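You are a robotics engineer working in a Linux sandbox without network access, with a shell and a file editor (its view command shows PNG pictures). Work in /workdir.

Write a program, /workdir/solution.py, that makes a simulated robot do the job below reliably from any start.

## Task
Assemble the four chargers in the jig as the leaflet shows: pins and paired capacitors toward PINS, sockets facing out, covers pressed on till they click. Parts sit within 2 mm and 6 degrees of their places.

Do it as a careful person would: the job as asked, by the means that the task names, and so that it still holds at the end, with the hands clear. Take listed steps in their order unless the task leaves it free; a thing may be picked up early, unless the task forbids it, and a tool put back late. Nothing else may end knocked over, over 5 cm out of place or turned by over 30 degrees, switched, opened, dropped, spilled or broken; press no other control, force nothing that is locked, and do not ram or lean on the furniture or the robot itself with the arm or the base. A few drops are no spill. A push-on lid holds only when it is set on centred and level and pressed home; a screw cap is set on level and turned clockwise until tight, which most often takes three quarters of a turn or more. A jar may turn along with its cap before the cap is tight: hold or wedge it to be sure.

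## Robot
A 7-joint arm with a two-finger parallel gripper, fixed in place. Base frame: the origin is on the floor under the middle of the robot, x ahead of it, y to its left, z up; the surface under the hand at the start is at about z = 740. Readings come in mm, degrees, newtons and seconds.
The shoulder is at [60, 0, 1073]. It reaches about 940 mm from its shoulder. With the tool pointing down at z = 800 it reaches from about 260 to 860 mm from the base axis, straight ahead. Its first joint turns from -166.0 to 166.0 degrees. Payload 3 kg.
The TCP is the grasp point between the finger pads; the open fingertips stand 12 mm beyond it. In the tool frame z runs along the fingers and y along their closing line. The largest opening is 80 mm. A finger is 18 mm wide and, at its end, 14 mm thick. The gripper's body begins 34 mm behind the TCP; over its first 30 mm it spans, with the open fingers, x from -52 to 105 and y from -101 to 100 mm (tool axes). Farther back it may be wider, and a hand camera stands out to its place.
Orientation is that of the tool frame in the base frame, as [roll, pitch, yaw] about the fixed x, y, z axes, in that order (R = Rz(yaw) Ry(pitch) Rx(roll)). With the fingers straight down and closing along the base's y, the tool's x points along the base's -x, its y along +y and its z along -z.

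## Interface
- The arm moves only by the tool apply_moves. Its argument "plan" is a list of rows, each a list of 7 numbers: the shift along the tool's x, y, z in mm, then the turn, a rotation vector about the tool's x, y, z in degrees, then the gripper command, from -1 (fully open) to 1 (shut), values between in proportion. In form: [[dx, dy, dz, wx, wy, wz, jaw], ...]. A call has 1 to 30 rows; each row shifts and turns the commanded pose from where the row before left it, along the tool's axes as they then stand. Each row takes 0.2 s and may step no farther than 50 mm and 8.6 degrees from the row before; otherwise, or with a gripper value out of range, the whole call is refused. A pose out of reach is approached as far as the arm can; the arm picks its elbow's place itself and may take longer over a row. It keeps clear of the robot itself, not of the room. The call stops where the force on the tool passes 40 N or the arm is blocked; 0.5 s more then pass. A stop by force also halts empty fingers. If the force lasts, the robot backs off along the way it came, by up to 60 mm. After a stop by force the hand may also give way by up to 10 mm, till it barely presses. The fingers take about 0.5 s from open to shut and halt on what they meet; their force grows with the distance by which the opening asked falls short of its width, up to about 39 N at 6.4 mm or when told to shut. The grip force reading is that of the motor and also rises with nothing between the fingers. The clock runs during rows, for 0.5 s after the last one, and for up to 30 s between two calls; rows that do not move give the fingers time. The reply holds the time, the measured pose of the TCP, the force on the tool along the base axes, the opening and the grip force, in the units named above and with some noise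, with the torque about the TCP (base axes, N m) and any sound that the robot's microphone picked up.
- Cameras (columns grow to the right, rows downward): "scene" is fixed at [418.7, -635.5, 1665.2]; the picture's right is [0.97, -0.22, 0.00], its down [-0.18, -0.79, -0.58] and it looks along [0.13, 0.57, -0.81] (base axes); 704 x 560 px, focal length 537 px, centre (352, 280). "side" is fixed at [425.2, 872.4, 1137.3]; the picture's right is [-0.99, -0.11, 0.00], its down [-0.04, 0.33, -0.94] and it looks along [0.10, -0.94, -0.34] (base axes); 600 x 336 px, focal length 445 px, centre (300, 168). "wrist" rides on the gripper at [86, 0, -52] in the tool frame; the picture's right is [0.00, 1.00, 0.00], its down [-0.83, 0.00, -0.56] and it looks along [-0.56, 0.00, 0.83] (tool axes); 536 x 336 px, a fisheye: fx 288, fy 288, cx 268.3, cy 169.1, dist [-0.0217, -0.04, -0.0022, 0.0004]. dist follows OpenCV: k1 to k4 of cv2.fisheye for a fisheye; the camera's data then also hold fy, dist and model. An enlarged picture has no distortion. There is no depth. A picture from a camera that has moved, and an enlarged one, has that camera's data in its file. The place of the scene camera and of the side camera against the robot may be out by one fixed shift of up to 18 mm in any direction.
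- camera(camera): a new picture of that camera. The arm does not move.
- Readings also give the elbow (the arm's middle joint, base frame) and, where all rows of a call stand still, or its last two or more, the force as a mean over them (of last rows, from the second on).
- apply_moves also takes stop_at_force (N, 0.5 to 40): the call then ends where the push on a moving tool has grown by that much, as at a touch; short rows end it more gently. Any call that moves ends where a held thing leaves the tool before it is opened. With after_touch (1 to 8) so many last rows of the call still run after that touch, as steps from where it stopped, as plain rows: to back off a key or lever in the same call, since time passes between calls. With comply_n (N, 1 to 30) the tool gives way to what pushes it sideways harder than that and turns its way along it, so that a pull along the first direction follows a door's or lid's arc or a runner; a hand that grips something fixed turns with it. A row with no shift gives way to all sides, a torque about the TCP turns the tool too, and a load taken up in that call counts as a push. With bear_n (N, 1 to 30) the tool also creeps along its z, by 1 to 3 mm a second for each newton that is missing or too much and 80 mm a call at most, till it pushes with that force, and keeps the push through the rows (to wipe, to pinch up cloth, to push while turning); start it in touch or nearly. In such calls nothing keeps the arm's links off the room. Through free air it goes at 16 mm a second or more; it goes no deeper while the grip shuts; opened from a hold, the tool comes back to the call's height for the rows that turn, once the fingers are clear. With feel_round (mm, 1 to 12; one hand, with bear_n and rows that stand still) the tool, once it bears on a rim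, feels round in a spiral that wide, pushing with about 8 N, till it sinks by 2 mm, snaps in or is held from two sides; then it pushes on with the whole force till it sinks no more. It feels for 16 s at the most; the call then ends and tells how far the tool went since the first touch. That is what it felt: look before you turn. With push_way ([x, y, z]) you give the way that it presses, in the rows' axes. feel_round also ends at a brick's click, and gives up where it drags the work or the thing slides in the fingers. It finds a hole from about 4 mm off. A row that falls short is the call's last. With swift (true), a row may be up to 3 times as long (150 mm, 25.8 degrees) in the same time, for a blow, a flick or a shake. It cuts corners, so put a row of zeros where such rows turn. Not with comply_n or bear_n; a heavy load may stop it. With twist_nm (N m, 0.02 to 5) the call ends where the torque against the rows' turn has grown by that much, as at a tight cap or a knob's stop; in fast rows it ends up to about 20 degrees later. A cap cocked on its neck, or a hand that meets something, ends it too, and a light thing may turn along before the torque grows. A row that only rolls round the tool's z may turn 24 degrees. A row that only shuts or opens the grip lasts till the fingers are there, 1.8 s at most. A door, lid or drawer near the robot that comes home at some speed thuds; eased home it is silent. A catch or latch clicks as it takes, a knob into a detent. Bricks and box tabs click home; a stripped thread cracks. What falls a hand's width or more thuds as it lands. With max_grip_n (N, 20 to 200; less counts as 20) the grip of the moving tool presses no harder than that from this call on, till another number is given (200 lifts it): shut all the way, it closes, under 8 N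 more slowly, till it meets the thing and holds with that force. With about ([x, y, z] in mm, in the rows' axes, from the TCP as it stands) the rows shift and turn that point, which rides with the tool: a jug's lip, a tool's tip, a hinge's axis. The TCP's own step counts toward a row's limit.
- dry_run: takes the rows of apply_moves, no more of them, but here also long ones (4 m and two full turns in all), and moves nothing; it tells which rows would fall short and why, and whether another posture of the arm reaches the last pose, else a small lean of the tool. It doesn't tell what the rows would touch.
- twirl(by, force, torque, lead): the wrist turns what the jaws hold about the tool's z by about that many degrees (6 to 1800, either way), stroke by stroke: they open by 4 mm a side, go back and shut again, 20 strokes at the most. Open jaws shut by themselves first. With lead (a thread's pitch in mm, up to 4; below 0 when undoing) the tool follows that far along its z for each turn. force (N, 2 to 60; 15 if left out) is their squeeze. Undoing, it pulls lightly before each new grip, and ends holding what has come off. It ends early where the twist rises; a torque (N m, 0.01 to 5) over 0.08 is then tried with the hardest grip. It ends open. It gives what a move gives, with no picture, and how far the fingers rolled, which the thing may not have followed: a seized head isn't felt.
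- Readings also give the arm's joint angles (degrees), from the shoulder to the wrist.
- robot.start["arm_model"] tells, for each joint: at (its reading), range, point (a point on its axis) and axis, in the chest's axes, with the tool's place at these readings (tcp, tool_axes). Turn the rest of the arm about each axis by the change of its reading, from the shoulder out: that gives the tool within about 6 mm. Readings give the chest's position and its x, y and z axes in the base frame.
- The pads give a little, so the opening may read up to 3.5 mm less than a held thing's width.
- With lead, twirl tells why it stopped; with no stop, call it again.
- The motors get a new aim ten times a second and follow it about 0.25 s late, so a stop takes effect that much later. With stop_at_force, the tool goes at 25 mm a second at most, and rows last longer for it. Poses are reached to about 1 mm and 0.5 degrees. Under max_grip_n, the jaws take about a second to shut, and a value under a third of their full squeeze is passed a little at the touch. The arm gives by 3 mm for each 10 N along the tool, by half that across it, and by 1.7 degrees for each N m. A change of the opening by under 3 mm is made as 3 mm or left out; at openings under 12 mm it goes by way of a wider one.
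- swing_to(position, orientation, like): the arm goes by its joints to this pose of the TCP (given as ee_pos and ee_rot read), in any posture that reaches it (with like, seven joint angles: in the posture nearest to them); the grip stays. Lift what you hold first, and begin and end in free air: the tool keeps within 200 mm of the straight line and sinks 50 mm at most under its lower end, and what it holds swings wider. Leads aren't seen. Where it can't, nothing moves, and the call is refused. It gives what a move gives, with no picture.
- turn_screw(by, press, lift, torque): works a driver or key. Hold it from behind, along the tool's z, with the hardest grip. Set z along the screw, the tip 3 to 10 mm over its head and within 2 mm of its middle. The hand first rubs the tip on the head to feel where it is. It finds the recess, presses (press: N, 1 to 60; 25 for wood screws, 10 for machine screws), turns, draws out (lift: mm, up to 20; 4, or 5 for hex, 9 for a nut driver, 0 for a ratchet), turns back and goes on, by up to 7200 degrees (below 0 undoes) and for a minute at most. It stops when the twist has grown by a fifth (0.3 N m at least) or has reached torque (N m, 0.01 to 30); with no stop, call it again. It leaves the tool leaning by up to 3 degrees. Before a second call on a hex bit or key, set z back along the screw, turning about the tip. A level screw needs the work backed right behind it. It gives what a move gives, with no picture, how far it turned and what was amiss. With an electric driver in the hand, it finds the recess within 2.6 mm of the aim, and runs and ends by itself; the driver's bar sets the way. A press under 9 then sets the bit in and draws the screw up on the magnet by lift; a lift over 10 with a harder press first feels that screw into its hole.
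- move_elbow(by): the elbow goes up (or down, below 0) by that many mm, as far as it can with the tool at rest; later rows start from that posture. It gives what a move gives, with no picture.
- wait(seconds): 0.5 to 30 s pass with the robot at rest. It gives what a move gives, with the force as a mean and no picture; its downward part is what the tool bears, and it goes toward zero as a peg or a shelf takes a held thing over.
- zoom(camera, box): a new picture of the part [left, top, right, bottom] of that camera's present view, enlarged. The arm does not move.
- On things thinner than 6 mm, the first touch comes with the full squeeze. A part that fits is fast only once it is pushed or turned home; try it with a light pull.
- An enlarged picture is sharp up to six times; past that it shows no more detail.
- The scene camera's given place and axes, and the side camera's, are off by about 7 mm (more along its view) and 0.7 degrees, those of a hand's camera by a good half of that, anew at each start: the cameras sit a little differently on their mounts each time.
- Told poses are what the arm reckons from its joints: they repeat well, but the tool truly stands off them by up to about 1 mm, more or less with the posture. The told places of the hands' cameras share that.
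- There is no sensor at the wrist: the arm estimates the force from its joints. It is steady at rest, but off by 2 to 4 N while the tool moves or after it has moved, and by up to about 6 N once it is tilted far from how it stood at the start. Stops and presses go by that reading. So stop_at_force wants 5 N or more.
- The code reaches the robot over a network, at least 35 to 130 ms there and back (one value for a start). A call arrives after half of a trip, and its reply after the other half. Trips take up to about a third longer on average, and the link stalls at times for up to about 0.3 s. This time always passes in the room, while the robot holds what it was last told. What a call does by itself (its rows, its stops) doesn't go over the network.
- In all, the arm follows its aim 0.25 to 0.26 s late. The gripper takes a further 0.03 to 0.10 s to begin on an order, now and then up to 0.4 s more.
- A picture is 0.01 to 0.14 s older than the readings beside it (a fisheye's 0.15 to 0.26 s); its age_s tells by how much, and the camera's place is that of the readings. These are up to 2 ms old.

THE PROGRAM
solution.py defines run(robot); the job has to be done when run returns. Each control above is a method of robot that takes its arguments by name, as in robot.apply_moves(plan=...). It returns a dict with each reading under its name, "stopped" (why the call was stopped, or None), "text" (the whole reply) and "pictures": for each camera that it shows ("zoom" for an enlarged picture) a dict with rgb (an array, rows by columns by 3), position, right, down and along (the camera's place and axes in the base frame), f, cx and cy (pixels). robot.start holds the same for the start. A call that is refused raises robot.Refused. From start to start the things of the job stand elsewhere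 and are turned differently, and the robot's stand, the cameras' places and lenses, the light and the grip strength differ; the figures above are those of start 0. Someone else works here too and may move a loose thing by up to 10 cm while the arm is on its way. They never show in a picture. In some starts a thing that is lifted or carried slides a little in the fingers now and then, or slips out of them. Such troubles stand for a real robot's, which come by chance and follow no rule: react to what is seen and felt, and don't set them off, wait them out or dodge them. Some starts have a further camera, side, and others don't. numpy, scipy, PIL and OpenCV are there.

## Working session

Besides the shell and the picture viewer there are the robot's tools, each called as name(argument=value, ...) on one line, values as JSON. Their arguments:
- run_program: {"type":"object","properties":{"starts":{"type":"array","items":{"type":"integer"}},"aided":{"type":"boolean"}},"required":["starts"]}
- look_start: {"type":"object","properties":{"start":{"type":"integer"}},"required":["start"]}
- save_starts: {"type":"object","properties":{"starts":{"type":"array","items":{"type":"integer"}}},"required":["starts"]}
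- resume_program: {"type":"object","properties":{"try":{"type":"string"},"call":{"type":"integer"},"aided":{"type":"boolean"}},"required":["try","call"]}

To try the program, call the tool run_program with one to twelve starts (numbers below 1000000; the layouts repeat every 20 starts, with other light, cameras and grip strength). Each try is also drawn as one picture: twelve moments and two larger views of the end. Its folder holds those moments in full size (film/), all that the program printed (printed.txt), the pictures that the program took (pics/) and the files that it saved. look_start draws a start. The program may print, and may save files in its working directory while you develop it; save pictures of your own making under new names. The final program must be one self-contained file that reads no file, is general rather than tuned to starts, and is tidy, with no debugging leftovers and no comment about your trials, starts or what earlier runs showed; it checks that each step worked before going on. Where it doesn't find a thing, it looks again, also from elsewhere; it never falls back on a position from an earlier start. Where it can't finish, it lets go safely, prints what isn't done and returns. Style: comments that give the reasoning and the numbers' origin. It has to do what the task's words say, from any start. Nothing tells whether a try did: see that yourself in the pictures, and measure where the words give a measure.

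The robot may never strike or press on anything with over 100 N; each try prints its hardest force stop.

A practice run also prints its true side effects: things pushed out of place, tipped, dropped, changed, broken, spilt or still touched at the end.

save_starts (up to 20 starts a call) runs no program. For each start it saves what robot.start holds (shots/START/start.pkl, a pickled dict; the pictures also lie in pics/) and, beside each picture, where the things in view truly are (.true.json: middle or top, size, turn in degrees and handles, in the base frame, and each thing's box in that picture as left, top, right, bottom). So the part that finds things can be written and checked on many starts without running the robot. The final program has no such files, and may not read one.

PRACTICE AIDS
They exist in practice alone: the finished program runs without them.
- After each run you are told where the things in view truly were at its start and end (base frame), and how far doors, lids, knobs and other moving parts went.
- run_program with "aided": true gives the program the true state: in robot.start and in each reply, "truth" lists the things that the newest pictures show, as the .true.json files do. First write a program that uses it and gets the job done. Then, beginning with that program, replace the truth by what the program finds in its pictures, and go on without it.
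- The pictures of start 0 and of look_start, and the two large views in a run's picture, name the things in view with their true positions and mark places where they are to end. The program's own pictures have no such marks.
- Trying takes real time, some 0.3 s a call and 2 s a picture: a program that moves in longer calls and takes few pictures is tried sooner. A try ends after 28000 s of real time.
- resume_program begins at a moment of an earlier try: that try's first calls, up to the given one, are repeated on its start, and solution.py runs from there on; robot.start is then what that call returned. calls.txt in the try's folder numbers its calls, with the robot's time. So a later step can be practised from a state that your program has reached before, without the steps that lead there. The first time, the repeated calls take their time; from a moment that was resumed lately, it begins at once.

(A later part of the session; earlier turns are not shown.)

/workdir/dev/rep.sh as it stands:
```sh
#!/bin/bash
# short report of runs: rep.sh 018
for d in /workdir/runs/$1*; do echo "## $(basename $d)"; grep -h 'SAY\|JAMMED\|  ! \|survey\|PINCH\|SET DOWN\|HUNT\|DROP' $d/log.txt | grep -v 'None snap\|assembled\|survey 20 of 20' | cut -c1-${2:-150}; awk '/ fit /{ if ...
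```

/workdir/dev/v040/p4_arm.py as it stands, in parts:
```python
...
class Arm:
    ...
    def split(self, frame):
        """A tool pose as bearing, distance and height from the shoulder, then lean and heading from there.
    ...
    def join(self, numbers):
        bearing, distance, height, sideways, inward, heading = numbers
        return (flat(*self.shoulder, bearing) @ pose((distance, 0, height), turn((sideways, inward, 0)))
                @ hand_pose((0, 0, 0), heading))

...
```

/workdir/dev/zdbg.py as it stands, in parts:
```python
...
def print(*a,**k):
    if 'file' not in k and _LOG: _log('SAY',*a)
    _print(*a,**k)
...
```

```bash
cd /workdir/runs; ../dev/rep.sh 042 130 | head -120; python3 - <<'E'
import glob
def load(d):
    L=[l.split() for l in open(d+'/calls.txt')]
    t=[float(l[1]) for l in L]; n=[l[3] for l in L]
    return [(n[i][0],round(t[i]-(t[i-1] if i else 0),1)) for i in range(len(L))]
for d in sorted(glob.glob('040_*'))+['042_start305']:
    c=load(d)
    print(d,' '.join('%s%.1f'%x if x[0]=='a' else '|' for x in c[-100:]))
E
```

```text
## 042_start300
[226 398]  PINCH [ 750. -446.  750.] price 22 at [-7. -7. 22.] line 67 pitch -12 roll 0 w 66
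[231 413]  SET DOWN [ 462. -467.  740.] up [-0. -0.  1.] pitch -12 roll 0 tcp z 762 4s
[234 419]   ! stopped in row 8: the force on the tool changed by as much as was asked; the commanded pos   65.9 [ 451. -467.  762.
[376 668]  PINCH [839. 174. 750.] price 20 at [ 2.  2. 24.] line -90 pitch 0 roll -12 w 14
[381 700]  SET DOWN [702. 141. 740.] up [ 0. -0.  1.] pitch 0 roll -6 tcp z 766 0s
[384 704]   ! stopped in row 8: the force on the tool changed by as much as was asked; the commanded pos   11.5 [701. 138. 766.]
[435 791]  PINCH [ 806. -159.  749.] price 12 at [ 0. -1. 14.] line 90 pitch 0 roll 0 w 13
[440 798]  SET DOWN [702. 141. 740.] up [ 0. -0.  1.] pitch 0 roll 0 tcp z 754 0s
[443 804]   ! stopped in row 8: the force on the tool changed by as much as was asked; the commanded pos   12.2 [702. 141. 753.]
[541 998]  PINCH [ 813. -262.  745.] price 18 at [-1.  1. 21.] line -0 pitch -6 roll -6 w 46
[546 1034]  SET DOWN [ 622. -323.  740.] up [ 0. -0.  1.] pitch -8 roll -6 tcp z 762 0s
[549 1039]   ! stopped in row 8: the force on the tool changed by as much as was asked; the commanded pos   45.4 [ 620. -324.  760
   done: 4
## 042_start305
[290 447]  PINCH [810. -57. 750.] price 16 at [ 9. -2. 22.] line 90 pitch 12 roll 0 w 31
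[295 458]  SET DOWN [660. 194. 741.] up [-0. -0.  1.] pitch 12 roll 0 tcp z 763 5s
[298 464]   ! stopped in row 8: the force on the tool changed by as much as was asked; the commanded pos   29.7 [666. 200. 763.]
[326 541]  PINCH [866. 266. 750.] price 34 at [ 20. -19.  16.] line -75 pitch 30 roll 0 w 50
[331 568]  SET DOWN [686. 251. 741.] up [-0.  0.  1.] pitch 32 roll 0 tcp z 757 3s
[334 577]   ! stopped in row 8: the force on the tool changed by as much as was asked; the commanded pos   48.6 [659. 257. 759.]
   done: 4
## 042_start308
[86 155] SAY Setback: the white shell is not where it was.
[97 183] HUNT 1 white shell 5 views ('off', array([-41., -37.,  -3.]), 'up', array([0., 0., 1.]), '0.85') 142s
[330 579]  PINCH [871. 167. 750.] price 47 at [21.  8. 16.] line 60 pitch 48 roll 0 w 57
[335 615]  SET DOWN [638. 172. 741.] up [-0.  0.  1.] pitch 44 roll 0 tcp z 758 32s
[436 795]  PINCH [ 824. -327.  750.] price 19 at [ 0.  0. 16.] line 30 pitch 24 roll 0 w 36
[441 807]  SET DOWN [ 607. -340.  741.] up [0. 0. 1.] pitch 24 roll 0 tcp z 757 1s
[444 813]   ! stopped in row 8: the force on the tool changed by as much as was asked; the commanded pos   34.8 [ 608. -341.  756.
[558 989]  JAMMED [ 1.  -0.6  5.5]
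[86 155]    fit 9 inspect 0.04 | 0.6 5.8 0.0 0.0 0.0 -0.6
   done: 4
## 042_start312
[268 447]  PINCH [ 848. -345.  750.] price 43 at [ 2. -1. 20.] line -38 pitch 36 roll -6 w 35
[273 471] SAY Setback: the fingers missed the flat pin block.
[280 493] HUNT 1 flat pin block 2 views ('off', array([-20.,  66.,  -1.]), 'up', array([-0.03,  0.01,  1.  ]), '0.91') 102s
[329 608]  PINCH [ 801. -149.  750.] price 12 at [ 0.  0. 24.] line 0 pitch 0 roll 0 w 34
   done: 4
## 042_start313
[498 757]  PINCH [ 812. -355.  747.] price 16 at [-14.   0.  16.] line 0 pitch -18 roll 0 w 46
[503 771]  SET DOWN [ 621. -338.  740.] up [0. 0. 1.] pitch -20 roll 0 tcp z 757 1s
[506 776]   ! stopped in row 8: the force on the tool changed by as much as was asked; the commanded pos   45.6 [ 610. -347.  756.
   done: 4
## 042_start314
[84 184]  PINCH [240. 846. 746.] price 21 at [-18.  -0.  20.] line -0 pitch 48 roll 0 w 46
[89 213]  SET DOWN [-35. 579. 740.] up [ 0. -0.  1.] pitch 48 roll 0 tcp z 760 28s
[102 246]   ! stopped in row 2: the held thing left the tool; the commanded pose is now the measured one   6.2 [-35. 578. 788.]
[102 248] SAY Setback: the arm was stopped: stopped in row 2: the held thing left the tool; the commanded pose is now the measured
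[114 275] HUNT 1 white shell 5 views ('off', array([-0., -0., -3.]), 'up', array([ 0., -0.,  1.]), '0.86') 43s
[348 679]  PINCH [743. 473. 749.] price 18 at [ 9.  0. 22.] line -90 pitch 18 roll 0 w 31
[353 690]  SET DOWN [684. 150. 740.] up [-0.  0.  1.] pitch 16 roll 0 tcp z 762 1s
[356 696]   ! stopped in row 8: the force on the tool changed by as much as was asked; the commanded pos   30.1 [692. 155. 761.]
   done: 4
## 042_start315
[222 382]  PINCH [ 711. -563.  750.] price 31 at [ 7. -3. 25.] line -75 pitch 42 roll 0 w 49
[227 405]  SET DOWN [ 415. -519.  740.] up [-0.  0.  1.] pitch 40 roll 0 tcp z 765 8s
[327 580]  PINCH [ 804. -156.  750.] price 16 at [ 9.  2. 22.] line 90 pitch 12 roll 0 w 31
[332 590]  SET DOWN [734.  51. 740.] up [-0.  0.  1.] pitch 12 roll 0 tcp z 762 2s
[335 596]   ! stopped in row 8: the force on the tool changed by as much as was asked; the commanded pos   29.7 [727.  45. 762.]
[432 759]  PINCH [820. 120. 750.] price 14 at [  0. -17.  21.] line -90 pitch 0 roll 0 w 13
[437 766]  SET DOWN [702. 122. 740.] up [0. 0. 1.] pitch 0 roll 0 tcp z 761 1s
[440 770]   ! stopped in row 8: the force on the tool changed by as much as was asked; the commanded pos   11.9 [686. 115. 761.]
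[552 944]  JAMMED [ 0.5  0.1 10.5]
[563 956]   ! stopped in row 2: it sank and bears again, or is held from two sides; the commanded pose i   45.2 [ 604. -278.  781.
[563 958]  JAMMED [ 0.4 -0.6  3.2]
   done: 4
## 042_start316
[129 240]  PINCH [823. 241. 747.] price 17 at [-0.  1. 19.] line 0 pitch 0 roll -6 w 47
[134 272]  SET DOWN [638. 288. 740.] up [ 0. -0.  1.] pitch 0 roll -6 tcp z 759 1s
[137 277]   ! stopped in row 8: the force on the tool changed by as much as was asked; the commanded pos   45.2 [638. 287. 759.]
[250 445]  JAMMED [0.7 0.4 9.9]
   done: 4
## 042_start317
[222 399]  PINCH [ 733. -482.  750.] price 23 at [22. -6. 24.] line -37 pitch -24 roll 0 w 22
[227 419]  SET DOWN [ 448. -517.  740.] up [-0.  0.  1.] pitch -24 roll 0 tcp z 765 3s
[230 426]   ! stopped in row 8: the force on the tool changed by as much as was asked; the commanded pos   20.2 [ 464. -501.  765.
[281 514]  PINCH [ 816. -226.  750.] price 16 at [-1. 17. 19.] line -83 pitch -12 roll 0 w 14
[286 524]  SET DOWN [ 539. -350.  740.] up [-0. -0.  1.] pitch -12 roll 0 tcp z 760 1s
[289 530]   ! stopped in row 8: the force on the tool changed by as much as was asked; the commanded pos   12.0 [ 553. -340.  760.
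   done: 4
## 042_start318
[133 241]  PINCH [798. 157. 748.] price 17 at [47.  1. 17.] line 8 pitch 0 roll 0 w 47
[138 251]  SET DOWN [704. 141. 740.] up [-0. -0.  1.] pitch 0 roll 0 tcp z 757 1s
[141 255]   ! stopped in row 8: the force on the tool changed by as much as was asked; the commanded pos   46.6 [662. 162. 757.]
[214 377]  PINCH [743. 303. 751.] price 17 at [-2.  4. 24.] line 82 pitch 0 roll 0 w 69
[219 385]  SET DOWN [656. 269. 740.] up [0. 0. 1.] pitch 0 roll 0 tcp z 764 1s
[222 389]   ! stopped in row 8: the force on the tool changed by as much as was asked; the commanded pos   67.0 [652. 269. 764.]
[249 465]  PINCH [ 733. -492.  751.] price 26 at [24. -7. 25.] line -22 pitch 30 roll 0 w 22
[254 492]  SET DOWN [ 510. -483.  740.] up [-0.  0.  1.] pitch 28 roll 0 tcp z 766 0s
[257 498]   ! stopped in row 8: the force on the tool changed by as much as was asked; the commanded pos   21.1 [ 508. -509.  766.
[307 581]  PINCH [ 814. -321.  750.] price 17 at [ -0. -21.  14.] line 90 pitch 12 roll 0 w 13
[312 589]  SET DOWN [ 534. -468.  740.] up [-0.  0.  1.] pitch 12 roll 0 tcp z 756 2s
[412 743]  PINCH [ 826. -220.  751.] price 14 at [-0. -1. 18.] line -90 pitch -12 roll 0 w 13
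[417 751]  SET DOWN [703.  93. 740.] up [-0.  0.  1.] pitch -12 roll 0 tcp z 759 2s
[420 758]   ! stopped in row 8: the force on the tool changed by as much as was asked; the commanded pos   12.0 [704.  91. 759.]
[470 834]  PINCH [ 705. -190.  750.] price 14 at [-0. -8. 23.] line -90 pitch 0 roll 0 w 13
[475 841]  SET DOWN [703.  93. 740.] up [-0.  0.  1.] pitch 0 roll 0 tcp z 763 3s
[478 849]   ! stopped in row 8: the force on the tool changed by as much as was asked; the commanded pos   12.0 [696.  96. 763.]
[468 828]    fit 133 shows_seated 0.45 | 0.7 0.1 0.4 0.0 0.7 0.0
   done: 4
## 042_start319
[220 358]  PINCH [331. 791. 750.] price 21 at [-7. -4. 22.] line 60 pitch 18 roll 0 w 66
[225 371]  SET DOWN [252. 631. 741.] up [-0. -0.  1.] pitch 16 roll 0 tcp z 765 11s
[279 466]  PINCH [628. 617. 750.] price 19 at [-4. -2. 15.] line 30 pitch 18 roll 0 w 36
[284 474]  SET DOWN [392. 556. 741.] up [-0. -0.  1.] pitch 16 roll 0 tcp z 756 2s
[287 480]   ! stopped in row 8: the force on the tool changed by as much as was asked; the commanded pos   34.8 [390. 555. 756.]
[384 628]  PINCH [562. 691. 750.] price 21 at [ 3. -2. 17.] line -30 pitch 30 roll 0 w 36
[389 640]  SET DOWN [399. 552. 741.] up [-0.  0.  1.] pitch 32 roll 0 tcp z 758 2s
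[392 646]   ! stopped in row 8: the force on the tool changed by as much as was asked; the commanded pos   34.8 [394. 552. 757.]
[491 812]  PINCH [632. 180. 747.] price 14 at [18. -0. 15.] line 0 pitch 0 roll 0 w 46
[496 820]  SET DOWN [659. 133. 741.] up [-0. -0.  1.] pitch 0 roll 0 tcp z 756 1s
[547 895] SAY PUSH (array([896., 132., 759.]), 'pitch 45 roll 0', 80, array([-27.,  48.,   0.])) 27s
[550 936] SAY Setback: the black cover could not be gripped where it lay.
[556 954] HUNT 1 black cover 2 views ('off', array([18., 13., -3.]), 'up', array([ 0.  , -0.01,  1.  ]), '0.80') 17s
[557 990]  PINCH [907. 269. 748.] price 44 at [-51.   2.  17.] line -15 pitch -24 roll 0 w 48
[562 996]  SET DOWN [693. 167. 741.] up [ 0. -0.  1.] pitch -24 roll 0 tcp z 758 1s
[565 1004]   ! stopped in row 8: the force on the tool changed by as much as was asked; the commanded pos   47.6 [695. 116. 758.]
   done: 4
040_start300 | a1.6 a1.2 a1.8 a1.4 a1.0 a1.5 a3.6 | a1.9 | a1.8 a1.0 a1.0 a1.0 a1.4 a1.3 a1.6 a2.9 a1.4 a1.2 a1.8 a4.5 | a1.5 a1.0 a1.9 a1.9 a1.0 a1.2 a4.1 | a2.1 | a1.8 a1.0 a1.0 a1.1 a1.4 a1.2 a1.6 a2.8 a1.4 a1.4 a1.8 a34.2 | a31.0 a1.0 a1.8 a1.4 a1.3 a1.4 a1.6 a7.0 | a4.7 | a5.0 | a3.2 | a37.0 a2.6 a1.0 a1.0 a1.8 a1.4 a1.0 a1.7 a3.4 a2.3 a1.5 a1.8 a2.4 | a1.5 a1.0 a1.8 a1.4 a1.0 a1.2 a5.3 | a1.8 | a1.8 a1.0 a1.0 a1.1 a1.3 a1.3 a1.6 a2.8 a1.4 a1.4 a1.8 a1.6 a1.4 a1.3
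040_start301 a1.0 a1.3 a1.8 | a9.6 a0.8 | a1.5 a0.9 a1.8 a1.4 a0.9 a1.5 a4.2 | a1.7 | a1.6 a0.9 a1.0 a1.0 a1.3 a1.2 a1.5 a2.8 a1.3 a1.2 a1.7 a5.2 | a1.5 a1.0 a1.7 a1.4 a1.1 a2.6 a4.3 | a1.9 | a1.7 a0.9 a1.0 a0.9 a1.4 a1.2 a1.5 a2.8 a1.3 a1.4 a1.7 a5.9 | a1.5 a1.0 a1.7 a1.4 a0.9 a1.6 a3.3 | a2.1 | a1.8 a0.9 a1.0 a0.9 a1.4 a1.1 a1.6 a2.8 a1.3 a1.4 a1.7 a4.9 | a1.5 a1.0 a1.7 a1.4 a1.1 a2.2 a3.5 | a2.1 | a1.8 a0.9 a1.0 a0.9 a1.4 a1.3 a1.5 a2.8 a1.4 a1.1 a1.8 a1.5 a1.4 a1.1
040_start302 a2.0 a1.1 a1.4 a1.8 | a3.8 | a1.6 a1.0 a1.8 a1.5 a1.0 a1.5 a4.2 | a1.9 | a1.7 a1.0 a1.1 a1.0 a1.5 a1.2 a1.6 a2.9 a1.4 a1.2 a1.8 a4.9 | a1.5 a1.0 a1.8 a1.5 a1.0 a1.3 a5.0 | a2.1 | a1.7 a1.1 a1.0 a1.0 a1.4 a1.3 a1.6 a2.8 a1.5 a1.6 a1.8 a4.6 | a1.5 a1.0 a1.8 a1.4 a1.0 a1.3 a4.2 | a2.0 | a1.7 a1.0 a1.0 a1.1 a1.4 a1.2 a1.6 a2.9 a1.4 a1.4 a1.9 a3.6 | a1.5 a1.0 a1.8 a1.5 a1.0 a1.4 a3.1 | a2.2 | a1.7 a1.0 a1.0 a1.0 a1.5 a1.2 a1.6 a2.9 a1.4 a1.4 a1.9 a1.6 a1.4 a1.3
040_start303 a2.0 a0.9 a1.2 a1.8 | a3.8 | a1.3 a1.0 a1.8 a1.3 a1.0 a1.4 a4.2 | a1.9 | a1.8 a1.0 a0.9 a1.0 a1.4 a1.1 a1.6 a2.8 a1.4 a1.3 a1.8 a5.4 | a1.5 a0.9 a1.8 a1.4 a0.9 a1.2 a5.2 | a1.9 | a1.9 a0.9 a1.0 a1.0 a1.4 a1.1 a1.6 a2.8 a1.3 a1.4 a1.8 a4.6 | a1.5 a0.9 a1.8 a1.4 a0.9 a1.5 a4.0 | a2.2 | a1.7 a1.0 a0.9 a1.0 a1.2 a1.2 a1.5 a2.8 a1.3 a1.4 a1.8 a3.8 | a1.5 a1.0 a1.8 a1.3 a1.0 a1.2 a3.0 | a2.0 | a1.8 a1.0 a0.9 a1.0 a1.4 a1.1 a1.6 a2.8 a1.4 a1.3 a1.8 a1.5 a1.4 a1.2
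040_start304 a1.0 a1.4 a1.9 | a10.1 a0.9 | a1.4 a1.0 a1.9 a1.4 a1.0 a1.6 a5.0 | a2.2 | a1.6 a1.0 a1.0 a1.1 a1.6 a1.2 a1.6 a2.9 a1.4 a1.6 a1.8 a4.3 | a1.4 a1.1 a1.8 a1.4 a1.1 a1.5 a3.9 | a2.0 | a1.8 a1.0 a1.0 a1.1 a1.4 a1.2 a1.7 a2.8 a1.4 a1.2 a1.9 a4.0 | a1.5 a1.0 a1.9 a1.4 a1.0 a1.6 a3.3 | a2.2 | a1.8 a1.0 a1.0 a1.1 a1.4 a1.2 a1.7 a2.8 a1.4 a1.3 a1.8 a4.0 | a1.5 a1.0 a1.9 a1.4 a1.1 a1.4 a3.5 | a2.1 | a1.7 a1.0 a1.0 a1.0 a1.4 a1.3 a1.6 a2.8 a1.4 a1.5 a1.8 a1.6 a1.4 a1.3
040_start305 a2.0 a1.0 a1.3 a1.8 | a4.4 | a1.4 a1.0 a1.8 a1.3 a1.0 a1.6 a5.0 | a1.9 | a1.8 a1.0 a0.9 a1.0 a1.4 a1.1 a1.6 a2.8 a1.4 a1.4 a1.7 a4.4 | a1.5 a1.0 a1.8 a1.4 a0.9 a1.6 a3.8 | a2.3 | a1.9 a0.9 a1.0 a1.0 a1.4 a1.1 a1.6 a2.8 a1.4 a1.3 a1.8 a4.3 | a1.4 a1.0 a1.7 a1.4 a1.0 a1.2 a3.6 | a2.2 | a1.8 a1.0 a0.9 a1.0 a1.4 a1.1 a1.6 a2.8 a1.4 a1.3 a1.8 a4.2 | a1.6 a0.9 a1.8 a1.4 a1.0 a1.4 a3.3 | a2.2 | a1.7 a1.0 a1.0 a1.0 a1.4 a1.1 a1.6 a2.8 a1.4 a1.3 a1.8 a1.6 a1.4 a1.1
040_start306 a1.0 a1.4 a1.8 | a9.3 a1.4 | a1.5 a1.1 a1.8 a1.4 a1.0 a1.6 a5.1 | a2.0 | a1.8 a1.0 a1.1 a1.0 a1.4 a1.2 a1.6 a2.9 a1.5 a1.4 a1.8 a4.1 | a1.6 a1.0 a1.8 a1.4 a1.1 a1.5 a3.6 | a2.1 | a1.9 a1.2 a1.0 a1.0 a1.5 a1.2 a1.6 a2.8 a1.5 a1.4 a1.8 a4.2 | a1.6 a1.1 a1.8 a1.4 a1.0 a1.4 a3.5 | a1.9 | a1.8 a1.1 a1.0 a1.0 a1.4 a1.3 a1.6 a2.8 a1.4 a1.4 a1.9 a4.2 | a1.6 a1.0 a1.8 a1.4 a1.0 a2.7 a3.6 | a2.2 | a1.8 a1.1 a1.0 a1.0 a1.4 a1.3 a1.6 a2.8 a1.4 a1.4 a1.9 a1.6 a1.4 a1.2
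040_start307 a1.5 a4.9 | a1.7 | a1.8 a1.0 a1.0 a1.1 a1.4 a1.2 a1.6 a2.8 a1.4 a1.3 a1.8 a5.3 | a1.5 a1.1 a1.8 a1.4 a1.0 a2.4 a4.8 | a2.2 | a1.7 a1.1 a1.1 a1.0 a1.5 a1.2 a1.6 a2.8 a1.4 a1.4 a1.8 a4.9 | a1.6 a1.0 a1.9 a1.4 a1.0 a1.5 a3.2 | a2.3 | a1.8 a1.0 a1.0 a1.0 a1.5 a1.2 a1.6 a2.8 a1.4 a1.4 a1.8 a14.5 | a12.6 a1.0 a1.9 a1.4 a1.0 a2.2 a4.0 a2.3 a1.3 a1.8 a3.1 | a1.5 a1.1 a1.8 a1.4 a1.0 a1.2 a3.1 | a2.1 | a1.7 a1.1 a1.0 a1.0 a1.4 a1.2 a1.6 a2.8 a1.5 a1.4 a1.8 a1.7 a1.4 a1.2
040_start308 a0.9 a1.2 a1.8 | a10.0 a1.2 | a1.4 a1.0 a1.7 a1.4 a0.9 a1.5 a4.6 | a1.9 | a1.7 a0.9 a1.0 a0.9 a1.4 a1.2 a1.5 a2.8 a1.3 a1.4 a1.8 a5.0 | a1.4 a1.0 a1.7 a1.4 a0.9 a1.9 a4.0 | a2.1 | a1.7 a0.9 a1.0 a0.9 a1.4 a1.2 a1.5 a2.8 a1.4 a2.1 a1.8 a4.2 | a1.5 a0.9 a1.8 a1.3 a1.0 a1.4 a3.4 | a2.1 | a1.7 a1.0 a1.0 a0.9 a1.4 a1.1 a1.6 a2.7 a1.4 a1.3 a1.8 a4.1 | a1.4 a0.9 a1.8 a1.3 a1.0 a1.7 a3.5 | a1.9 | a1.5 a0.9 a1.1 a1.0 a1.4 a1.1 a1.6 a2.7 a1.4 a1.4 a1.7 a1.6 a1.3 a1.2
040_start309 a0.9 a1.4 a1.8 | a9.1 a4.0 | a1.4 a1.0 a1.8 a1.3 a1.0 a1.6 a5.4 | a2.0 | a1.7 a1.0 a1.0 a1.0 a1.2 a1.1 a1.6 a2.8 a1.4 a1.3 a1.9 a4.0 | a1.4 a1.0 a1.8 a1.4 a1.0 a1.5 a3.5 | a1.9 | a1.7 a1.0 a1.0 a1.0 a1.4 a1.1 a1.6 a2.8 a1.4 a1.4 a1.7 a4.4 | a1.4 a1.0 a1.8 a1.4 a0.9 a1.2 a3.8 | a2.1 | a1.7 a1.0 a1.0 a1.0 a1.4 a1.2 a1.6 a2.8 a1.3 a1.4 a1.8 a3.5 | a1.5 a1.0 a1.8 a1.3 a1.0 a1.4 a3.0 | a2.2 | a1.6 a1.0 a1.0 a1.0 a1.1 a1.2 a1.6 a2.8 a1.4 a1.4 a1.8 a1.6 a1.3 a1.2
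040_start310 a2.0 a0.9 a1.3 a1.8 | a6.1 | a1.5 a0.9 a1.8 a1.3 a1.0 a1.5 a5.3 | a1.5 | a1.5 a0.9 a0.9 a1.0 a1.3 a1.2 a1.5 a2.9 a1.3 a1.4 a1.7 a3.8 | a1.3 a1.0 a1.7 a1.4 a0.9 a1.4 a3.5 | a2.0 | a1.5 a1.0 a0.9 a0.9 a1.4 a1.1 a1.6 a2.7 a1.4 a1.1 a1.7 a4.4 | a1.3 a1.2 a1.7 a1.4 a0.9 a1.6 a3.9 | a2.2 | a1.8 a1.0 a0.9 a0.9 a1.4 a1.1 a1.6 a2.7 a1.4 a1.3 a1.8 a3.6 | a1.3 a0.9 a1.7 a1.4 a0.9 a1.2 a3.2 | a2.1 | a1.8 a0.9 a0.9 a1.0 a1.3 a1.2 a1.5 a2.8 a1.3 a1.3 a1.8 a1.5 a1.4 a1.1
040_start311 | a3.1 | a4.6 | a8.2 | a1.4 a1.0 a2.0 a1.4 a1.2 a1.6 a4.7 | a2.0 | a1.7 a1.0 a1.0 a1.0 a1.4 a1.2 a1.6 a2.8 a1.4 a1.4 a1.8 a4.1 | a1.5 a1.0 a1.8 a1.4 a1.0 a1.5 a3.9 | a2.0 | a1.8 a1.0 a1.0 a1.0 a1.3 a1.3 a1.6 a2.7 a1.4 a1.4 a1.8 a4.6 | a1.4 a1.0 a1.8 a1.4 a1.0 a1.4 a3.5 | a2.0 | a1.8 a1.0 a1.0 a1.0 a1.2 a1.2 a1.6 a2.8 a1.4 a1.2 a1.8 a4.1 | a1.5 a1.0 a1.8 a1.4 a1.0 a2.1 a3.5 | a2.1 | a1.8 a0.9 a1.0 a1.0 a1.4 a1.2 a1.6 a2.8 a1.4 a1.4 a1.8 a1.6 a1.4 a1.2
042_start305 a2.0 a1.0 a1.3 a1.8 | a4.4 | a1.5 a1.0 a1.8 a1.4 a0.9 a1.5 a5.0 | a1.7 | a1.7 a0.9 a1.0 a1.0 a1.4 a1.1 a1.6 a2.8 a1.4 a1.3 a1.8 a4.3 | a1.6 a1.0 a1.7 a1.4 a1.0 a1.4 a3.8 | a2.2 | a1.9 a1.0 a1.0 a0.9 a1.4 a1.2 a1.6 a2.8 a1.3 a1.2 a1.8 a4.2 | a1.5 a1.0 a1.8 a1.4 a0.9 a1.2 a3.6 | a2.3 | a1.6 a1.0 a0.9 a1.0 a1.2 a1.2 a1.6 a2.7 a1.4 a1.2 a1.8 a4.0 | a1.5 a0.9 a1.8 a1.4 a1.0 a1.1 a3.4 | a2.2 | a1.7 a1.0 a0.9 a1.0 a1.4 a1.2 a1.6 a2.7 a1.4 a1.4 a1.8 a1.6 a1.3 a1.2
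```

```bash
cd /workdir/runs; for s in 308 315 316; do echo == $s; grep -B16 -A14 'JAMMED' 042_start$s/log.txt | cut -c1-130; done; grep -c JAMMED 039_*/log.txt 038_*/log.txt
```

```text
== 308
[536 958]     mv press z 777.7 err [-0.2  0.2 10.1] 0.2 F [-7.8, 4.2, 26.4] 45.0
[539 962] ==  black cover 4
[541 966]    fit 161 inspect 0.64 | -0.4 -0.3 0.2 0.0 -0.0 0.1
[541 966]  grip [ 748. -420.  747.] price 4 at [-2. -0. 19.] line 0 pitch -12 roll -0 w 46
[543 968]    steered [-0.06  0.68  0.2 ] [-0.21  0.04  0.02]
[546 973]   picked w 45.2
[549 978]    fit 162 line_up_hold 0.87 | 0.0 -0.2 0.8 -0.2 -0.2 -0.2
[549 978]    fit 163 align_jig 0.90 | 0.0 0.1 0.1 -0.0 0.0 -0.0
[549 978]    fit 164 line_up 0.77 | 0.1 -0.2 -0.0 -0.0 -0.0 0.0
[551 980]    fit 165 line_up_hold 0.86 | -0.5 0.1 -0.0 0.0 0.2 0.1
[551 980]    fit 166 align_jig 0.91 | -0.3 0.2 0.5 -0.0 -0.0 -0.0
[551 980]    fit 167 line_up 0.77 | 0.0 -0.0 -0.1 0.0 -0.0 0.2
[555 985]    steered [-0.59  0.03  0.73] [-0.1   0.43 -0.1 ]
[556 986]     mv lower z 787.3 err [ 0.   0.3 -0.7] 0.3 F [1.6, 1.4, 1.1] 45.2
[557 987]     mv lower z 786.1 err [0.2 0.2 0.6] 0.4 F [0.8, 0.7, 3.9] 45.2
[558 989]     mv lower z 784.2 err [ 0.4 -0.   3.5] 0.6 F [0.8, 0.6, 7.1] 45.2
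[558 989]  JAMMED [ 1.  -0.6  5.5]
[561 993]    fit 168 line_up_hold 0.87 | 0.2 0.0 0.1 0.1 -1.7 0.0
[561 993]    fit 169 align_jig 0.90 | -0.2 0.1 0.2 -0.0 0.0 -0.1
[561 993]    fit 170 line_up 0.82 | 0.4 -0.0 0.0 -0.0 0.0 0.0
[563 995]    fit 171 line_up_hold 0.86 | 0.4 -0.1 -0.3 0.0 0.0 0.1
[563 995]    fit 172 align_jig 0.91 | -0.1 0.1 0.2 -0.0 -0.0 -0.0
[563 995]    fit 173 line_up 0.80 | -0.0 -0.0 -0.0 0.0 -0.0 0.0
[567 1000]    steered [0.55 0.31 0.02] [-0.02 -0.12 -0.05]
[568 1001]     mv lower z 788.1 err [-0.   0.4 -0.2] 0.1 F [0.0, 1.5, 0.9] 45.2
[569 1002]     mv lower z 785.4 err [-0.1  0.5 -0.4] 0.1 F [1.2, 0.7, 1.6] 45.2
[570 1004]     mv lower z 780.7 err [-0.7  0.4 -0.3] 0.1 F [0.5, 0.0, 1.5] 45.2
[570 1004]  lowered [-1.   0.2  2.1]
[571 1004]   ! None snap  45.2 [ 604. -228.  779.]
[571 1006]     mv press z 778.8 err [ 0.5  0.2 10.3] 0.2 F [-6.6, 4.7, 24.7] 45.2
[577 1015] SAY Nest 1: assembled.
== 315
[531 911]   ! None snap  45.2 [ 601. -206.  778.]
[531 914]     mv press z 777.9 err [-0.1 -0.7 10.9] 0.2 F [-8.1, 3.7, 24.9] 45.2
[534 918] ==  black cover 4
[536 922]    fit 162 inspect 0.71 | 0.9 0.5 -0.6 0.0 -0.0 0.0
[536 922]  grip [ 701. -496.  746.] price 4 at [-2.  0. 19.] line 0 pitch -12 roll -0 w 46
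[538 925]    steered [-0.05  0.45  0.29] [ 0.29 -0.1   0.03]
[541 929]   picked w 45.2
[544 934]    fit 163 line_up_hold 0.84 | -0.7 -0.6 0.4 -0.1 -0.0 0.2
[544 934]    fit 164 align_jig 0.93 | -0.7 -0.2 0.1 -0.0 -0.0 -0.1
[544 934]    fit 165 line_up 0.82 | 0.6 0.3 0.0 0.0 -0.0 0.0
[546 936]    fit 166 line_up_hold 0.77 | 0.2 -0.2 0.6 -0.2 -1.0 -0.5
[546 936]    fit 167 align_jig 0.93 | -0.8 -0.0 -0.1 0.0 -0.0 -0.0
[546 936]    fit 168 line_up 0.82 | 0.1 -0.0 -0.1 0.0 -0.0 -0.1
[550 941]    steered [0.52 0.17 0.07] [-0.14 -0.11  0.17]
[551 943]     mv lower z 789.1 err [0.4 0.1 1.3] 0.4 F [0.3, 1.6, 3.4] 45.2
[552 944]     mv lower z 788.7 err [ 0.9 -0.3  3.3] 0.6 F [0.1, 2.0, 6.9] 45.2
[552 944]  JAMMED [ 0.5  0.1 10.5]
[555 948]    fit 169 line_up_hold 0.85 | -0.2 0.4 -0.6 0.1 0.9 0.4
[555 948]    fit 170 align_jig 0.91 | -0.6 0.0 -0.0 0.0 -0.0 -0.1
[555 948]    fit 171 line_up 0.83 | -0.0 -0.1 -0.0 0.0 -0.0 0.1
[557 950]    fit 172 line_up_hold 0.75 | 0.5 -0.7 0.8 -0.3 -1.2 -0.7
[557 950]    fit 173 align_jig 0.93 | -0.8 -0.0 0.0 0.0 -0.0 0.0
[557 950]    fit 174 line_up 0.82 | 0.1 -0.0 -0.0 0.0 -0.0 -0.1
[561 954]    steered [-0.34 -0.06  0.35] [-0.24 -0.32  0.02]
[562 956]     mv lower z 789.3 err [ 0.2 -0.5  2.1] 0.2 F [0.7, 1.6, 4.7] 45.2
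[563 956]   ! stopped in row 2: it sank and bears again, or is held from two sides; the commanded pose i   45.2 [ 604. -278.  781.
[563 958]     mv lower z 781.2 err [0. 0. 0.] 0.0 F [0.1, 0.6, 1.8] 45.2
[563 958]  JAMMED [ 0.4 -0.6  3.2]
[566 962]    fit 175 line_up_hold 0.85 | -0.5 0.9 -1.0 0.3 1.1 0.6
[566 962]    fit 176 align_jig 0.91 | -0.7 0.1 -0.2 0.0 -0.0 -0.1
[566 962]    fit 177 line_up 0.85 | 0.1 0.0 0.0 0.0 -0.0 0.2
[568 964]    fit 178 line_up_hold 0.79 | 0.2 -0.4 -0.1 0.1 0.1 0.1
[568 964]    fit 179 align_jig 0.93 | -0.6 -0.1 -0.0 0.0 -0.0 0.0
[568 964]    fit 180 line_up 0.84 | 0.1 -0.0 -0.0 0.0 -0.0 -0.1
[572 969]    steered [0.62 0.38 0.13] [-0.3   0.37 -0.08]
[573 970]     mv lower z 788.1 err [ 0.3 -0.4 -0.7] 0.2 F [-0.7, 0.0, 1.9] 45.2
[574 971]     mv lower z 785.5 err [ 0.4 -0.4 -0.8] 0.2 F [-0.5, -0.4, 2.2] 45.2
[575 973]     mv lower z 781.1 err [-0.1 -0.4 -0.4] 0.2 F [0.1, -0.3, 1.9] 45.2
[575 973]  lowered [-0.3 -0.4  2. ]
[576 973]   ! None snap  45.4 [ 603. -278.  780.]
[576 976]     mv press z 779.5 err [-0.3 -0.3 10.5] 0.3 F [-7.3, 2.5, 24.1] 45.4
[582 984] SAY Nest 1: assembled.
== 316
[228 411]  lowered [ 0.4 -0.3 -0.1]
[232 415]    fit 56 align_jig 0.90 | -0.2 0.0 0.1 -0.0 0.0 -0.0
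[232 415]    fit 57 shows_seated 0.72 | 0.5 -0.2 0.4 -0.2 -0.1 -0.1
[232 415] ==  board 4
[234 420]    fit 58 inspect 0.70 | 0.8 -0.6 0.4 -0.0 0.0 0.1
[234 420]  grip [ 744. -383.  751.] price 1 at [-9. -3. 25.] line 0 pitch -8 roll -0 w 18
[236 423]    steered [-0.24 -0.    0.15] [ 0.19 -0.07 -0.17]
[239 427]   picked w 17.4
[243 437]    fit 59 line_up_hold 0.54 | 1.4 -0.4 0.9 -0.2 -3.3 0.3
[243 437]    fit 60 align_jig 0.88 | 0.9 -0.2 0.3 -0.0 -0.0 0.0
[243 437]    fit 61 line_up 0.75 | 0.0 0.3 -0.1 -0.0 0.0 0.0
[245 439]    fit 62 line_up_hold 0.59 | 0.5 -0.2 0.8 -0.2 1.1 0.3
[245 439]    fit 63 align_jig 0.88 | 0.8 -0.0 0.1 -0.0 -0.0 0.0
[245 439]    fit 64 line_up 0.75 | 0.3 0.1 -0.2 -0.0 0.0 -0.1
[249 443]    steered [-0.09  0.33  0.72] [-0.01  0.37 -0.14]
[250 445]     mv lower z 786.1 err [0.5 0.5 2.4] 0.4 F [0.9, -1.0, 4.0] 17.1
[250 445]  JAMMED [0.7 0.4 9.9]
[253 449]    fit 65 line_up_hold 0.61 | -3.9 0.3 -2.0 -0.1 6.0 -0.6
[253 449]    fit 66 align_jig 0.88 | 0.7 -0.0 0.1 -0.0 -0.0 -0.0
[253 449]    fit 67 line_up 0.77 | -0.3 -0.1 -0.0 -0.0 -0.0 -0.1
[255 450]    fit 68 line_up_hold 0.62 | 1.2 -0.1 1.0 -0.0 -1.4 0.3
[255 450]    fit 69 align_jig 0.87 | 0.5 0.1 0.4 -0.0 0.0 0.0
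[255 450]    fit 70 line_up 0.78 | 0.2 0.0 -0.2 -0.0 0.0 -0.0
[259 455]    steered [ 0.04 -0.25  0.33] [ 0.02 -0.08  0.08]
[260 456]     mv lower z 784.7 err [ 0.4 -0.1  0.2] 0.3 F [2.8, -0.4, -0.1] 17.1
[261 457]     mv lower z 782.4 err [0.4 0.  0.4] 0.3 F [2.8, 0.0, 0.6] 17.1
[262 459]     mv lower z 777.4 err [0.2 0.3 1.9] 0.6 F [0.3, 0.7, 5.6] 17.1
[262 459]  lowered [0.1 0.5 0.7]
[266 463]    fit 71 align_jig 0.91 | 0.5 0.0 0.2 -0.0 -0.0 -0.0
[266 463]    fit 72 shows_seated 0.71 | -1.1 0.3 0.1 -0.2 0.0 0.0
[266 463] ==  flat pin block 1
039_start241/log.txt:0
039_start243/log.txt:0
039_start246/log.txt:1
039_start248/log.txt:1
039_start251/log.txt:1
039_start253/log.txt:0
039_start254/log.txt:0
039_start255/log.txt:1
039_start259/log.txt:0
039_start279/log.txt:1
038_start201/log.txt:0
038_start202/log.txt:0
038_start203/log.txt:0
038_start206/log.txt:0
038_start207/log.txt:0
038_start208/log.txt:0
038_start214/log.txt:0
038_start216/log.txt:0
038_start219/log.txt:0
038_start231/log.txt:0
038_start233/log.txt:0
038_start235/log.txt:0
```

```bash
cd /workdir; cat > solution.py <<'E'
def run(robot):
    print(robot.start["stopped"], robot.start["ee_pos"], robot.start["width"])
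E
```

```text
(no output)
```

resume_program(try="040_start305", call=452)

```text
start 305: the program ran to its end; ended at 736 s after 0 calls; force stops 1, the hardest at 40 N; side effects: none; picture: runs/043_start305/film.png
truly, at the start (base frame, mm): white lower shell middle [450.0, 338.0, 747.0], turned -106.0 degrees; charger board middle [593.0, 232.0, 749.0], turned -60.0 degrees; flat pin block middle [491.0, 69.0, 749.0], turned -137.0 degrees; white socket block middle [784.0, -254.0, 749.0], turned -139.0 degrees; white lower shell middle [698.0, 394.0, 747.0], turned 88.0 degrees; charger board middle [454.0, -376.0, 749.0], turned -54.0 degrees; flat pin block middle [757.0, 25.0, 749.0], turned 130.0 degrees; white socket block middle [700.0, -48.0, 749.0], turned 108.0 degrees; black lower shell middle [774.0, 108.0, 747.0], turned -108.0 degrees; charger board middle [484.0, 251.0, 749.0], turned 92.0 degrees; round pin block middle [865.0, 265.0, 749.0], turned -172.0 degrees; black socket block middle [496.0, -138.0, 749.0], turned 138.0 degrees; black lower shell middle [721.0, 267.0, 747.0], turned -71.0 degrees; charger board middle [658.0, -392.0, 749.0], turned -93.0 degrees; round pin block middle [809.0, -57.0, 749.0], turned -3.0 degrees; black socket block middle [697.0, -241.0, 749.0], turned 74.0 degrees
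truly, at the end (base frame, mm): white lower shell middle [600.0, 16.0, 757.0], turned -90.0 degrees; charger board middle [600.0, 16.0, 761.0], turned -90.0 degrees; flat pin block middle [653.0, 16.0, 762.0], turned -90.0 degrees; white socket block middle [554.0, 15.0, 762.0], turned 90.0 degrees; white lower shell middle [600.0, 89.0, 757.0], turned -90.0 degrees; charger board middle [601.0, -128.0, 761.0], turned -90.0 degrees; flat pin block middle [654.0, 89.0, 762.0], turned -90.0 degrees; white socket block middle [555.0, 88.0, 762.0], turned 90.0 degrees; black lower shell middle [600.0, -56.0, 757.0], turned -90.0 degrees; charger board middle [601.0, -56.0, 761.0], turned -90.0 degrees; round pin block middle [665.0, -128.0, 762.0], turned -90.0 degrees; black socket block middle [555.0, -128.0, 762.0], turned 90.0 degrees; black lower shell middle [600.0, -128.0, 757.0], turned -90.0 degrees; charger board middle [600.0, 89.0, 761.0], turned -90.0 degrees; round pin block middle [665.0, -56.0, 762.0], turned -90.0 degrees; black socket block middle [555.0, -56.0, 762.0], turned 90.0 degrees
None [563.0, -126.8, 821.8] 41.0
```

resume_program(try="040_start305", call=17)

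```text
start 305: the program ran to its end; ended at 41 s after 0 calls; force stops 0; side effects: none; picture: runs/044_start305/film.png
truly, at the start (base frame, mm): white lower shell middle [450.0, 338.0, 747.0], turned -106.0 degrees; charger board middle [593.0, 232.0, 749.0], turned -60.0 degrees; flat pin block middle [491.0, 69.0, 749.0], turned -137.0 degrees; white socket block middle [784.0, -254.0, 749.0], turned -139.0 degrees; white lower shell middle [698.0, 394.0, 747.0], turned 88.0 degrees; charger board middle [454.0, -376.0, 749.0], turned -54.0 degrees; flat pin block middle [757.0, 25.0, 749.0], turned 130.0 degrees; white socket block middle [700.0, -48.0, 749.0], turned 108.0 degrees; black lower shell middle [774.0, 108.0, 747.0], turned -108.0 degrees; charger board middle [484.0, 251.0, 749.0], turned 92.0 degrees; round pin block middle [865.0, 265.0, 749.0], turned -172.0 degrees; black socket block middle [496.0, -138.0, 749.0], turned 138.0 degrees; black lower shell middle [721.0, 267.0, 747.0], turned -71.0 degrees; charger board middle [658.0, -392.0, 749.0], turned -93.0 degrees; round pin block middle [809.0, -57.0, 749.0], turned -3.0 degrees; black socket block middle [697.0, -241.0, 749.0], turned 74.0 degrees
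truly, at the end (base frame, mm): white lower shell middle [450.0, 338.0, 747.0], turned -106.0 degrees; charger board middle [593.0, 232.0, 749.0], turned -60.0 degrees; flat pin block middle [491.0, 69.0, 749.0], turned -137.0 degrees; white socket block middle [784.0, -254.0, 749.0], turned -139.0 degrees; white lower shell middle [698.0, 394.0, 747.0], turned 88.0 degrees; charger board middle [454.0, -376.0, 749.0], turned -54.0 degrees; flat pin block middle [757.0, 25.0, 749.0], turned 130.0 degrees; white socket block middle [700.0, -48.0, 749.0], turned 108.0 degrees; black lower shell middle [774.0, 108.0, 747.0], turned -108.0 degrees; charger board middle [484.0, 251.0, 749.0], turned 92.0 degrees; round pin block middle [865.0, 265.0, 749.0], turned -172.0 degrees; black socket block middle [496.0, -138.0, 749.0], turned 138.0 degrees; black lower shell middle [721.0, 267.0, 747.0], turned -71.0 degrees; charger board middle [658.0, -392.0, 749.0], turned -93.0 degrees; round pin block middle [809.0, -57.0, 749.0], turned -3.0 degrees; black socket block middle [697.0, -241.0, 749.0], turned 74.0 degrees
None [601.4, -19.9, 762.7] 0.0
```

```bash
cd /workdir/runs; python3 - <<'E'
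def load(d):
    L=[l.split() for l in open(d+'/calls.txt')]
    t=[float(l[1]) for l in L]; n=[l[3] for l in L]
    return [(i+1,n[i][0],round(t[i]-(t[i-1] if i else 0),1)) for i in range(len(L))]
for d in ['040_start305','042_start305']:
    c=load(d)[55:455]
    print(d)
    s='';prev=None
    for i,k,t in c:
        if k=='z': s+='|'
        else: s+=(' [%d]'%i if prev=='z' else '')+' %.1f'%t
        prev=k
    print(s)
E
```

```text
040_start305
|| [58] 31.0| [60] 1.4 1.0 1.8 1.3 1.0 1.2 6.6| [68] 1.6| [70] 1.4 1.0 1.0 0.9 1.4 1.3 1.3 1.0 1.2 1.8| [81] 4.6| [83] 1.5 0.9 1.8 1.6 1.0 1.2 4.4| [91] 1.6| [93] 1.5 1.0 0.9 1.0 1.4 1.2 1.3 1.0 1.4 1.8| [104] 4.4| [106] 1.5 1.0 1.7 1.4 1.2 1.5 3.6| [114] 2.0| [116] 1.5 0.9 1.0 1.0 1.4 1.1 1.4 1.0 1.3 1.8| [127] 4.6| [129] 1.4 1.0 1.8 1.4 0.9 1.5 5.0| [137] 1.7| [139] 1.5 1.0 0.9 1.0 1.4 1.1 1.4 1.0 1.4 1.8| [150] 5.4| [152] 1.5 1.0 1.8 1.4 0.9 1.2 5.7| [160] 1.9| [162] 1.6 1.0 1.0 1.0 1.4 1.1 1.8 1.0 1.4 1.7| [173] 4.7| [175] 1.6 0.9 1.8 1.4 1.0 1.5 3.3| [183] 1.9| [185] 1.7 1.0 0.9 1.0 1.4 1.2 1.7 1.0 1.2 1.8| [196] 4.6| [198] 1.4 1.0 1.8 1.4 1.0 3.1 6.6 1.0| [207] 1.9| [209] 1.7 1.0 1.0 0.9 1.4 1.2 1.8 0.9 1.2 1.8| [220] 9.7| [222] 1.4 1.0 1.8 0.8 1.0 1.2 3.8| [230] 2.0| [232] 1.7 1.0 1.0 0.9 1.4 1.2 1.8 0.9 1.2 1.8| [243] 4.7| [245] 1.3 1.0 1.8 1.4 0.9 1.2 5.6| [253] 2.1| [255] 1.7 1.0 1.0 0.9 1.4 1.2 2.0 1.0 1.4 1.7| [266] 4.9| [268] 1.6 0.9 1.8 1.4 1.0 1.4 3.4| [276] 2.0| [278] 1.7 0.9 1.0 1.0 1.2 1.1 2.0 1.0 1.4 1.8| [289] 10.1| [291] 6.3 0.9 2.0 1.3 1.0 2.9 4.0 2.2 1.4 1.7 5.5| [303] 1.4 1.0 1.8 1.4 0.9 1.5 3.6| [311] 1.7| [313] 1.4 1.0 0.9 1.0 1.2 1.2 1.9 1.0 1.4 1.7| [324] 30.5 2.2| [327] 11.1 1.0 1.7 1.9 1.0 2.9 4.3 2.2 1.4 1.8 6.0| [339] 1.3 1.1 1.7 1.6 1.0 1.8 5.8| [347] 1.9| [349] 1.5 1.0 1.0 0.9 1.4 1.2 2.0 0.9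 1.4 1.8| [360] 8.4| [362] 1.5 1.0 1.8 1.3 1.0 1.5 3.4| [370] 1.9| [372] 1.5 1.0 0.9 1.0 1.2 1.2 1.9 1.0 1.2 1.7| [383] 4.8| [385] 1.2 1.0 1.7 1.4 1.0 1.5 6.7 2.0| [394] 1.7| [396] 1.4 1.0 1.0 0.9 1.4 1.2 2.0 0.9 1.2 1.8| [407] 4.3| [409] 1.3 1.0 1.8 1.4 0.9 1.7 3.5| [417] 1.9| [419] 1.4 1.0 1.0 0.9 1.4 1.2 2.0 1.0 1.3 1.8| [430] 7.1| [432] 1.4 1.0 1.8 1.3 1.0 1.4 3.4| [440] 1.9| [442] 1.4 1.0 1.0 1.0 1.3 1.2 2.0 1.0 1.3 1.8| [453] 4.4| [455] 1.4
042_start305
|| [58] 33.8| [60] 1.5 1.0 1.8 1.3 1.0 1.2 6.7| [68] 1.7| [70] 1.3 1.0 1.0 0.9 1.4 1.2 1.4 0.9 1.4 1.8| [81] 4.4| [83] 1.6 1.0 1.7 1.6 1.0 1.2 4.4| [91] 1.6| [93] 1.3 1.0 1.0 1.0 1.3 1.2 1.4 1.0 1.3 1.8| [104] 4.0| [106] 1.5 1.0 1.8 1.3 1.0 1.5 3.6| [114] 1.9| [116] 1.5 1.0 1.0 0.9 1.4 1.2 1.4 0.9 1.4 1.8| [127] 4.5| [129] 1.5 0.9 1.8 1.4 0.9 1.6 5.0| [137] 1.8| [139] 1.5 0.9 1.0 1.0 1.2 1.2 1.4 0.9 1.2 1.8| [150] 5.4| [152] 1.6 1.0 1.7 1.4 1.0 1.2 5.6| [160] 1.9| [162] 1.7 1.0 1.0 0.9 1.4 1.2 1.8 0.9 1.4 1.8| [173] 4.5| [175] 1.4 0.9 1.8 1.4 1.0 1.4 3.4| [183] 1.9| [185] 1.7 1.0 1.0 1.0 1.3 1.2 1.8 0.9 1.2 1.8| [196] 4.4| [198] 1.5 1.0 1.7 1.4 1.0 3.1 6.6 1.0| [207] 2.1| [209] 1.7 1.0 1.0 1.0 1.3 1.2 1.8 1.0 1.3 1.8| [220] 8.8| [222] 1.5 1.0 1.8 1.4 0.9 1.2 3.8| [230] 1.8| [232] 1.6 0.9 1.0 1.0 1.4 1.1 1.8 1.0 1.4 1.8| [243] 4.8| [245] 1.5 0.9 1.8 1.4 1.0 1.1 5.6| [253] 2.0| [255] 1.5 1.0 1.0 1.0 1.3 1.2 2.0 1.0 1.3 1.8| [266] 4.9| [268] 1.5 1.0 1.8 1.4 1.0 1.4 3.4| [276] 2.2| [278] 1.8 0.9 1.0 1.0 1.3 1.2 2.0 1.0 1.4 1.8| [289] 8.9| [291] 5.8 0.9 1.8 1.4 1.0 2.7 4.0 2.3 1.4 1.8 5.3| [303] 1.5 1.0 1.8 1.4 0.9 1.5 3.6| [311] 2.1| [313] 1.6 0.9 1.0 1.0 1.4 1.1 2.0 1.0 1.2 1.8| [324] 36.8 2.2| [327] 22.4 1.0 1.8 1.4 1.0 4.1 4.6 2.2 1.4 1.7 6.5| [339] 1.5 1.0 1.7 1.4 1.0 2.3 5.8| [347] 2.0| [349] 1.4 1.0 1.0 0.9 1.4 1.2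 2.0 0.9 1.2 1.8| [360] 9.0 2.0| [363] 1.4 1.0 1.8 1.3 1.2 1.6 6.6 2.0| [372] 2.0| [374] 1.5 0.9 1.0 1.0 1.4 1.1 2.0 1.0 1.4 1.7| [385] 7.5| [387] 1.5 0.9 1.8 1.4 1.1 1.5 3.0| [395] 2.1| [397] 1.5 1.0 0.9 1.0 1.4 1.2 1.9 1.0 1.2 1.8| [408] 5.0| [410] 1.5 0.9 1.8 1.4 1.0 1.5 3.6| [418] 2.1| [420] 1.5 1.0 1.0 0.9 1.4 1.2 2.0 0.9 1.4 1.8| [431] 5.0| [433] 1.4 1.0 1.8 1.4 0.9 1.2 3.4| [441] 2.0| [443] 1.6 1.0 1.0 1.0 1.3 1.2 2.0 1.0 1.3 1.8| [454] 4.4|
```

resume_program(try="040_start305", call=225)

```text
start 305: the program ran to its end; ended at 352 s after 0 calls; force stops 0; side effects: ch board1 is still touched; picture: runs/045_start305/film.png
truly, at the start (base frame, mm): white lower shell middle [450.0, 338.0, 747.0], turned -106.0 degrees; charger board middle [593.0, 232.0, 749.0], turned -60.0 degrees; flat pin block middle [491.0, 69.0, 749.0], turned -137.0 degrees; white socket block middle [784.0, -254.0, 749.0], turned -139.0 degrees; white lower shell middle [698.0, 394.0, 747.0], turned 88.0 degrees; charger board middle [454.0, -376.0, 749.0], turned -54.0 degrees; flat pin block middle [757.0, 25.0, 749.0], turned 130.0 degrees; white socket block middle [700.0, -48.0, 749.0], turned 108.0 degrees; black lower shell middle [774.0, 108.0, 747.0], turned -108.0 degrees; charger board middle [484.0, 251.0, 749.0], turned 92.0 degrees; round pin block middle [865.0, 265.0, 749.0], turned -172.0 degrees; black socket block middle [496.0, -138.0, 749.0], turned 138.0 degrees; black lower shell middle [721.0, 267.0, 747.0], turned -71.0 degrees; charger board middle [658.0, -392.0, 749.0], turned -93.0 degrees; round pin block middle [809.0, -57.0, 749.0], turned -3.0 degrees; black socket block middle [697.0, -241.0, 749.0], turned 74.0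 degrees
truly, at the end (base frame, mm): white lower shell middle [600.0, 16.0, 757.0], turned -90.0 degrees; charger board middle [601.0, 17.0, 761.0], turned -90.0 degrees; flat pin block middle [491.0, 69.0, 749.0], turned -137.0 degrees; white socket block middle [784.0, -254.0, 749.0], turned -139.0 degrees; white lower shell middle [600.0, 88.0, 757.0], turned -90.0 degrees; charger board middle [454.0, -377.0, 749.0], turned -53.0 degrees; flat pin block middle [757.0, 25.0, 749.0], turned 130.0 degrees; white socket block middle [700.0, -48.0, 749.0], turned 108.0 degrees; black lower shell middle [601.0, -56.0, 757.0], turned -90.0 degrees; charger board middle [601.0, -55.0, 761.0], turned -90.0 degrees; round pin block middle [865.0, 265.0, 749.0], turned -172.0 degrees; black socket block middle [496.0, -138.0, 749.0], turned 138.0 degrees; black lower shell middle [600.0, -127.0, 757.0], turned -90.0 degrees; charger board middle [600.0, 88.0, 761.0], turned -90.0 degrees; round pin block middle [809.0, -57.0, 749.0], turned -3.0 degrees; black socket block middle [697.0, -241.0, 749.0], turned 74.0 degrees
None [450.6, -383.7, 764.7] 17.1
```

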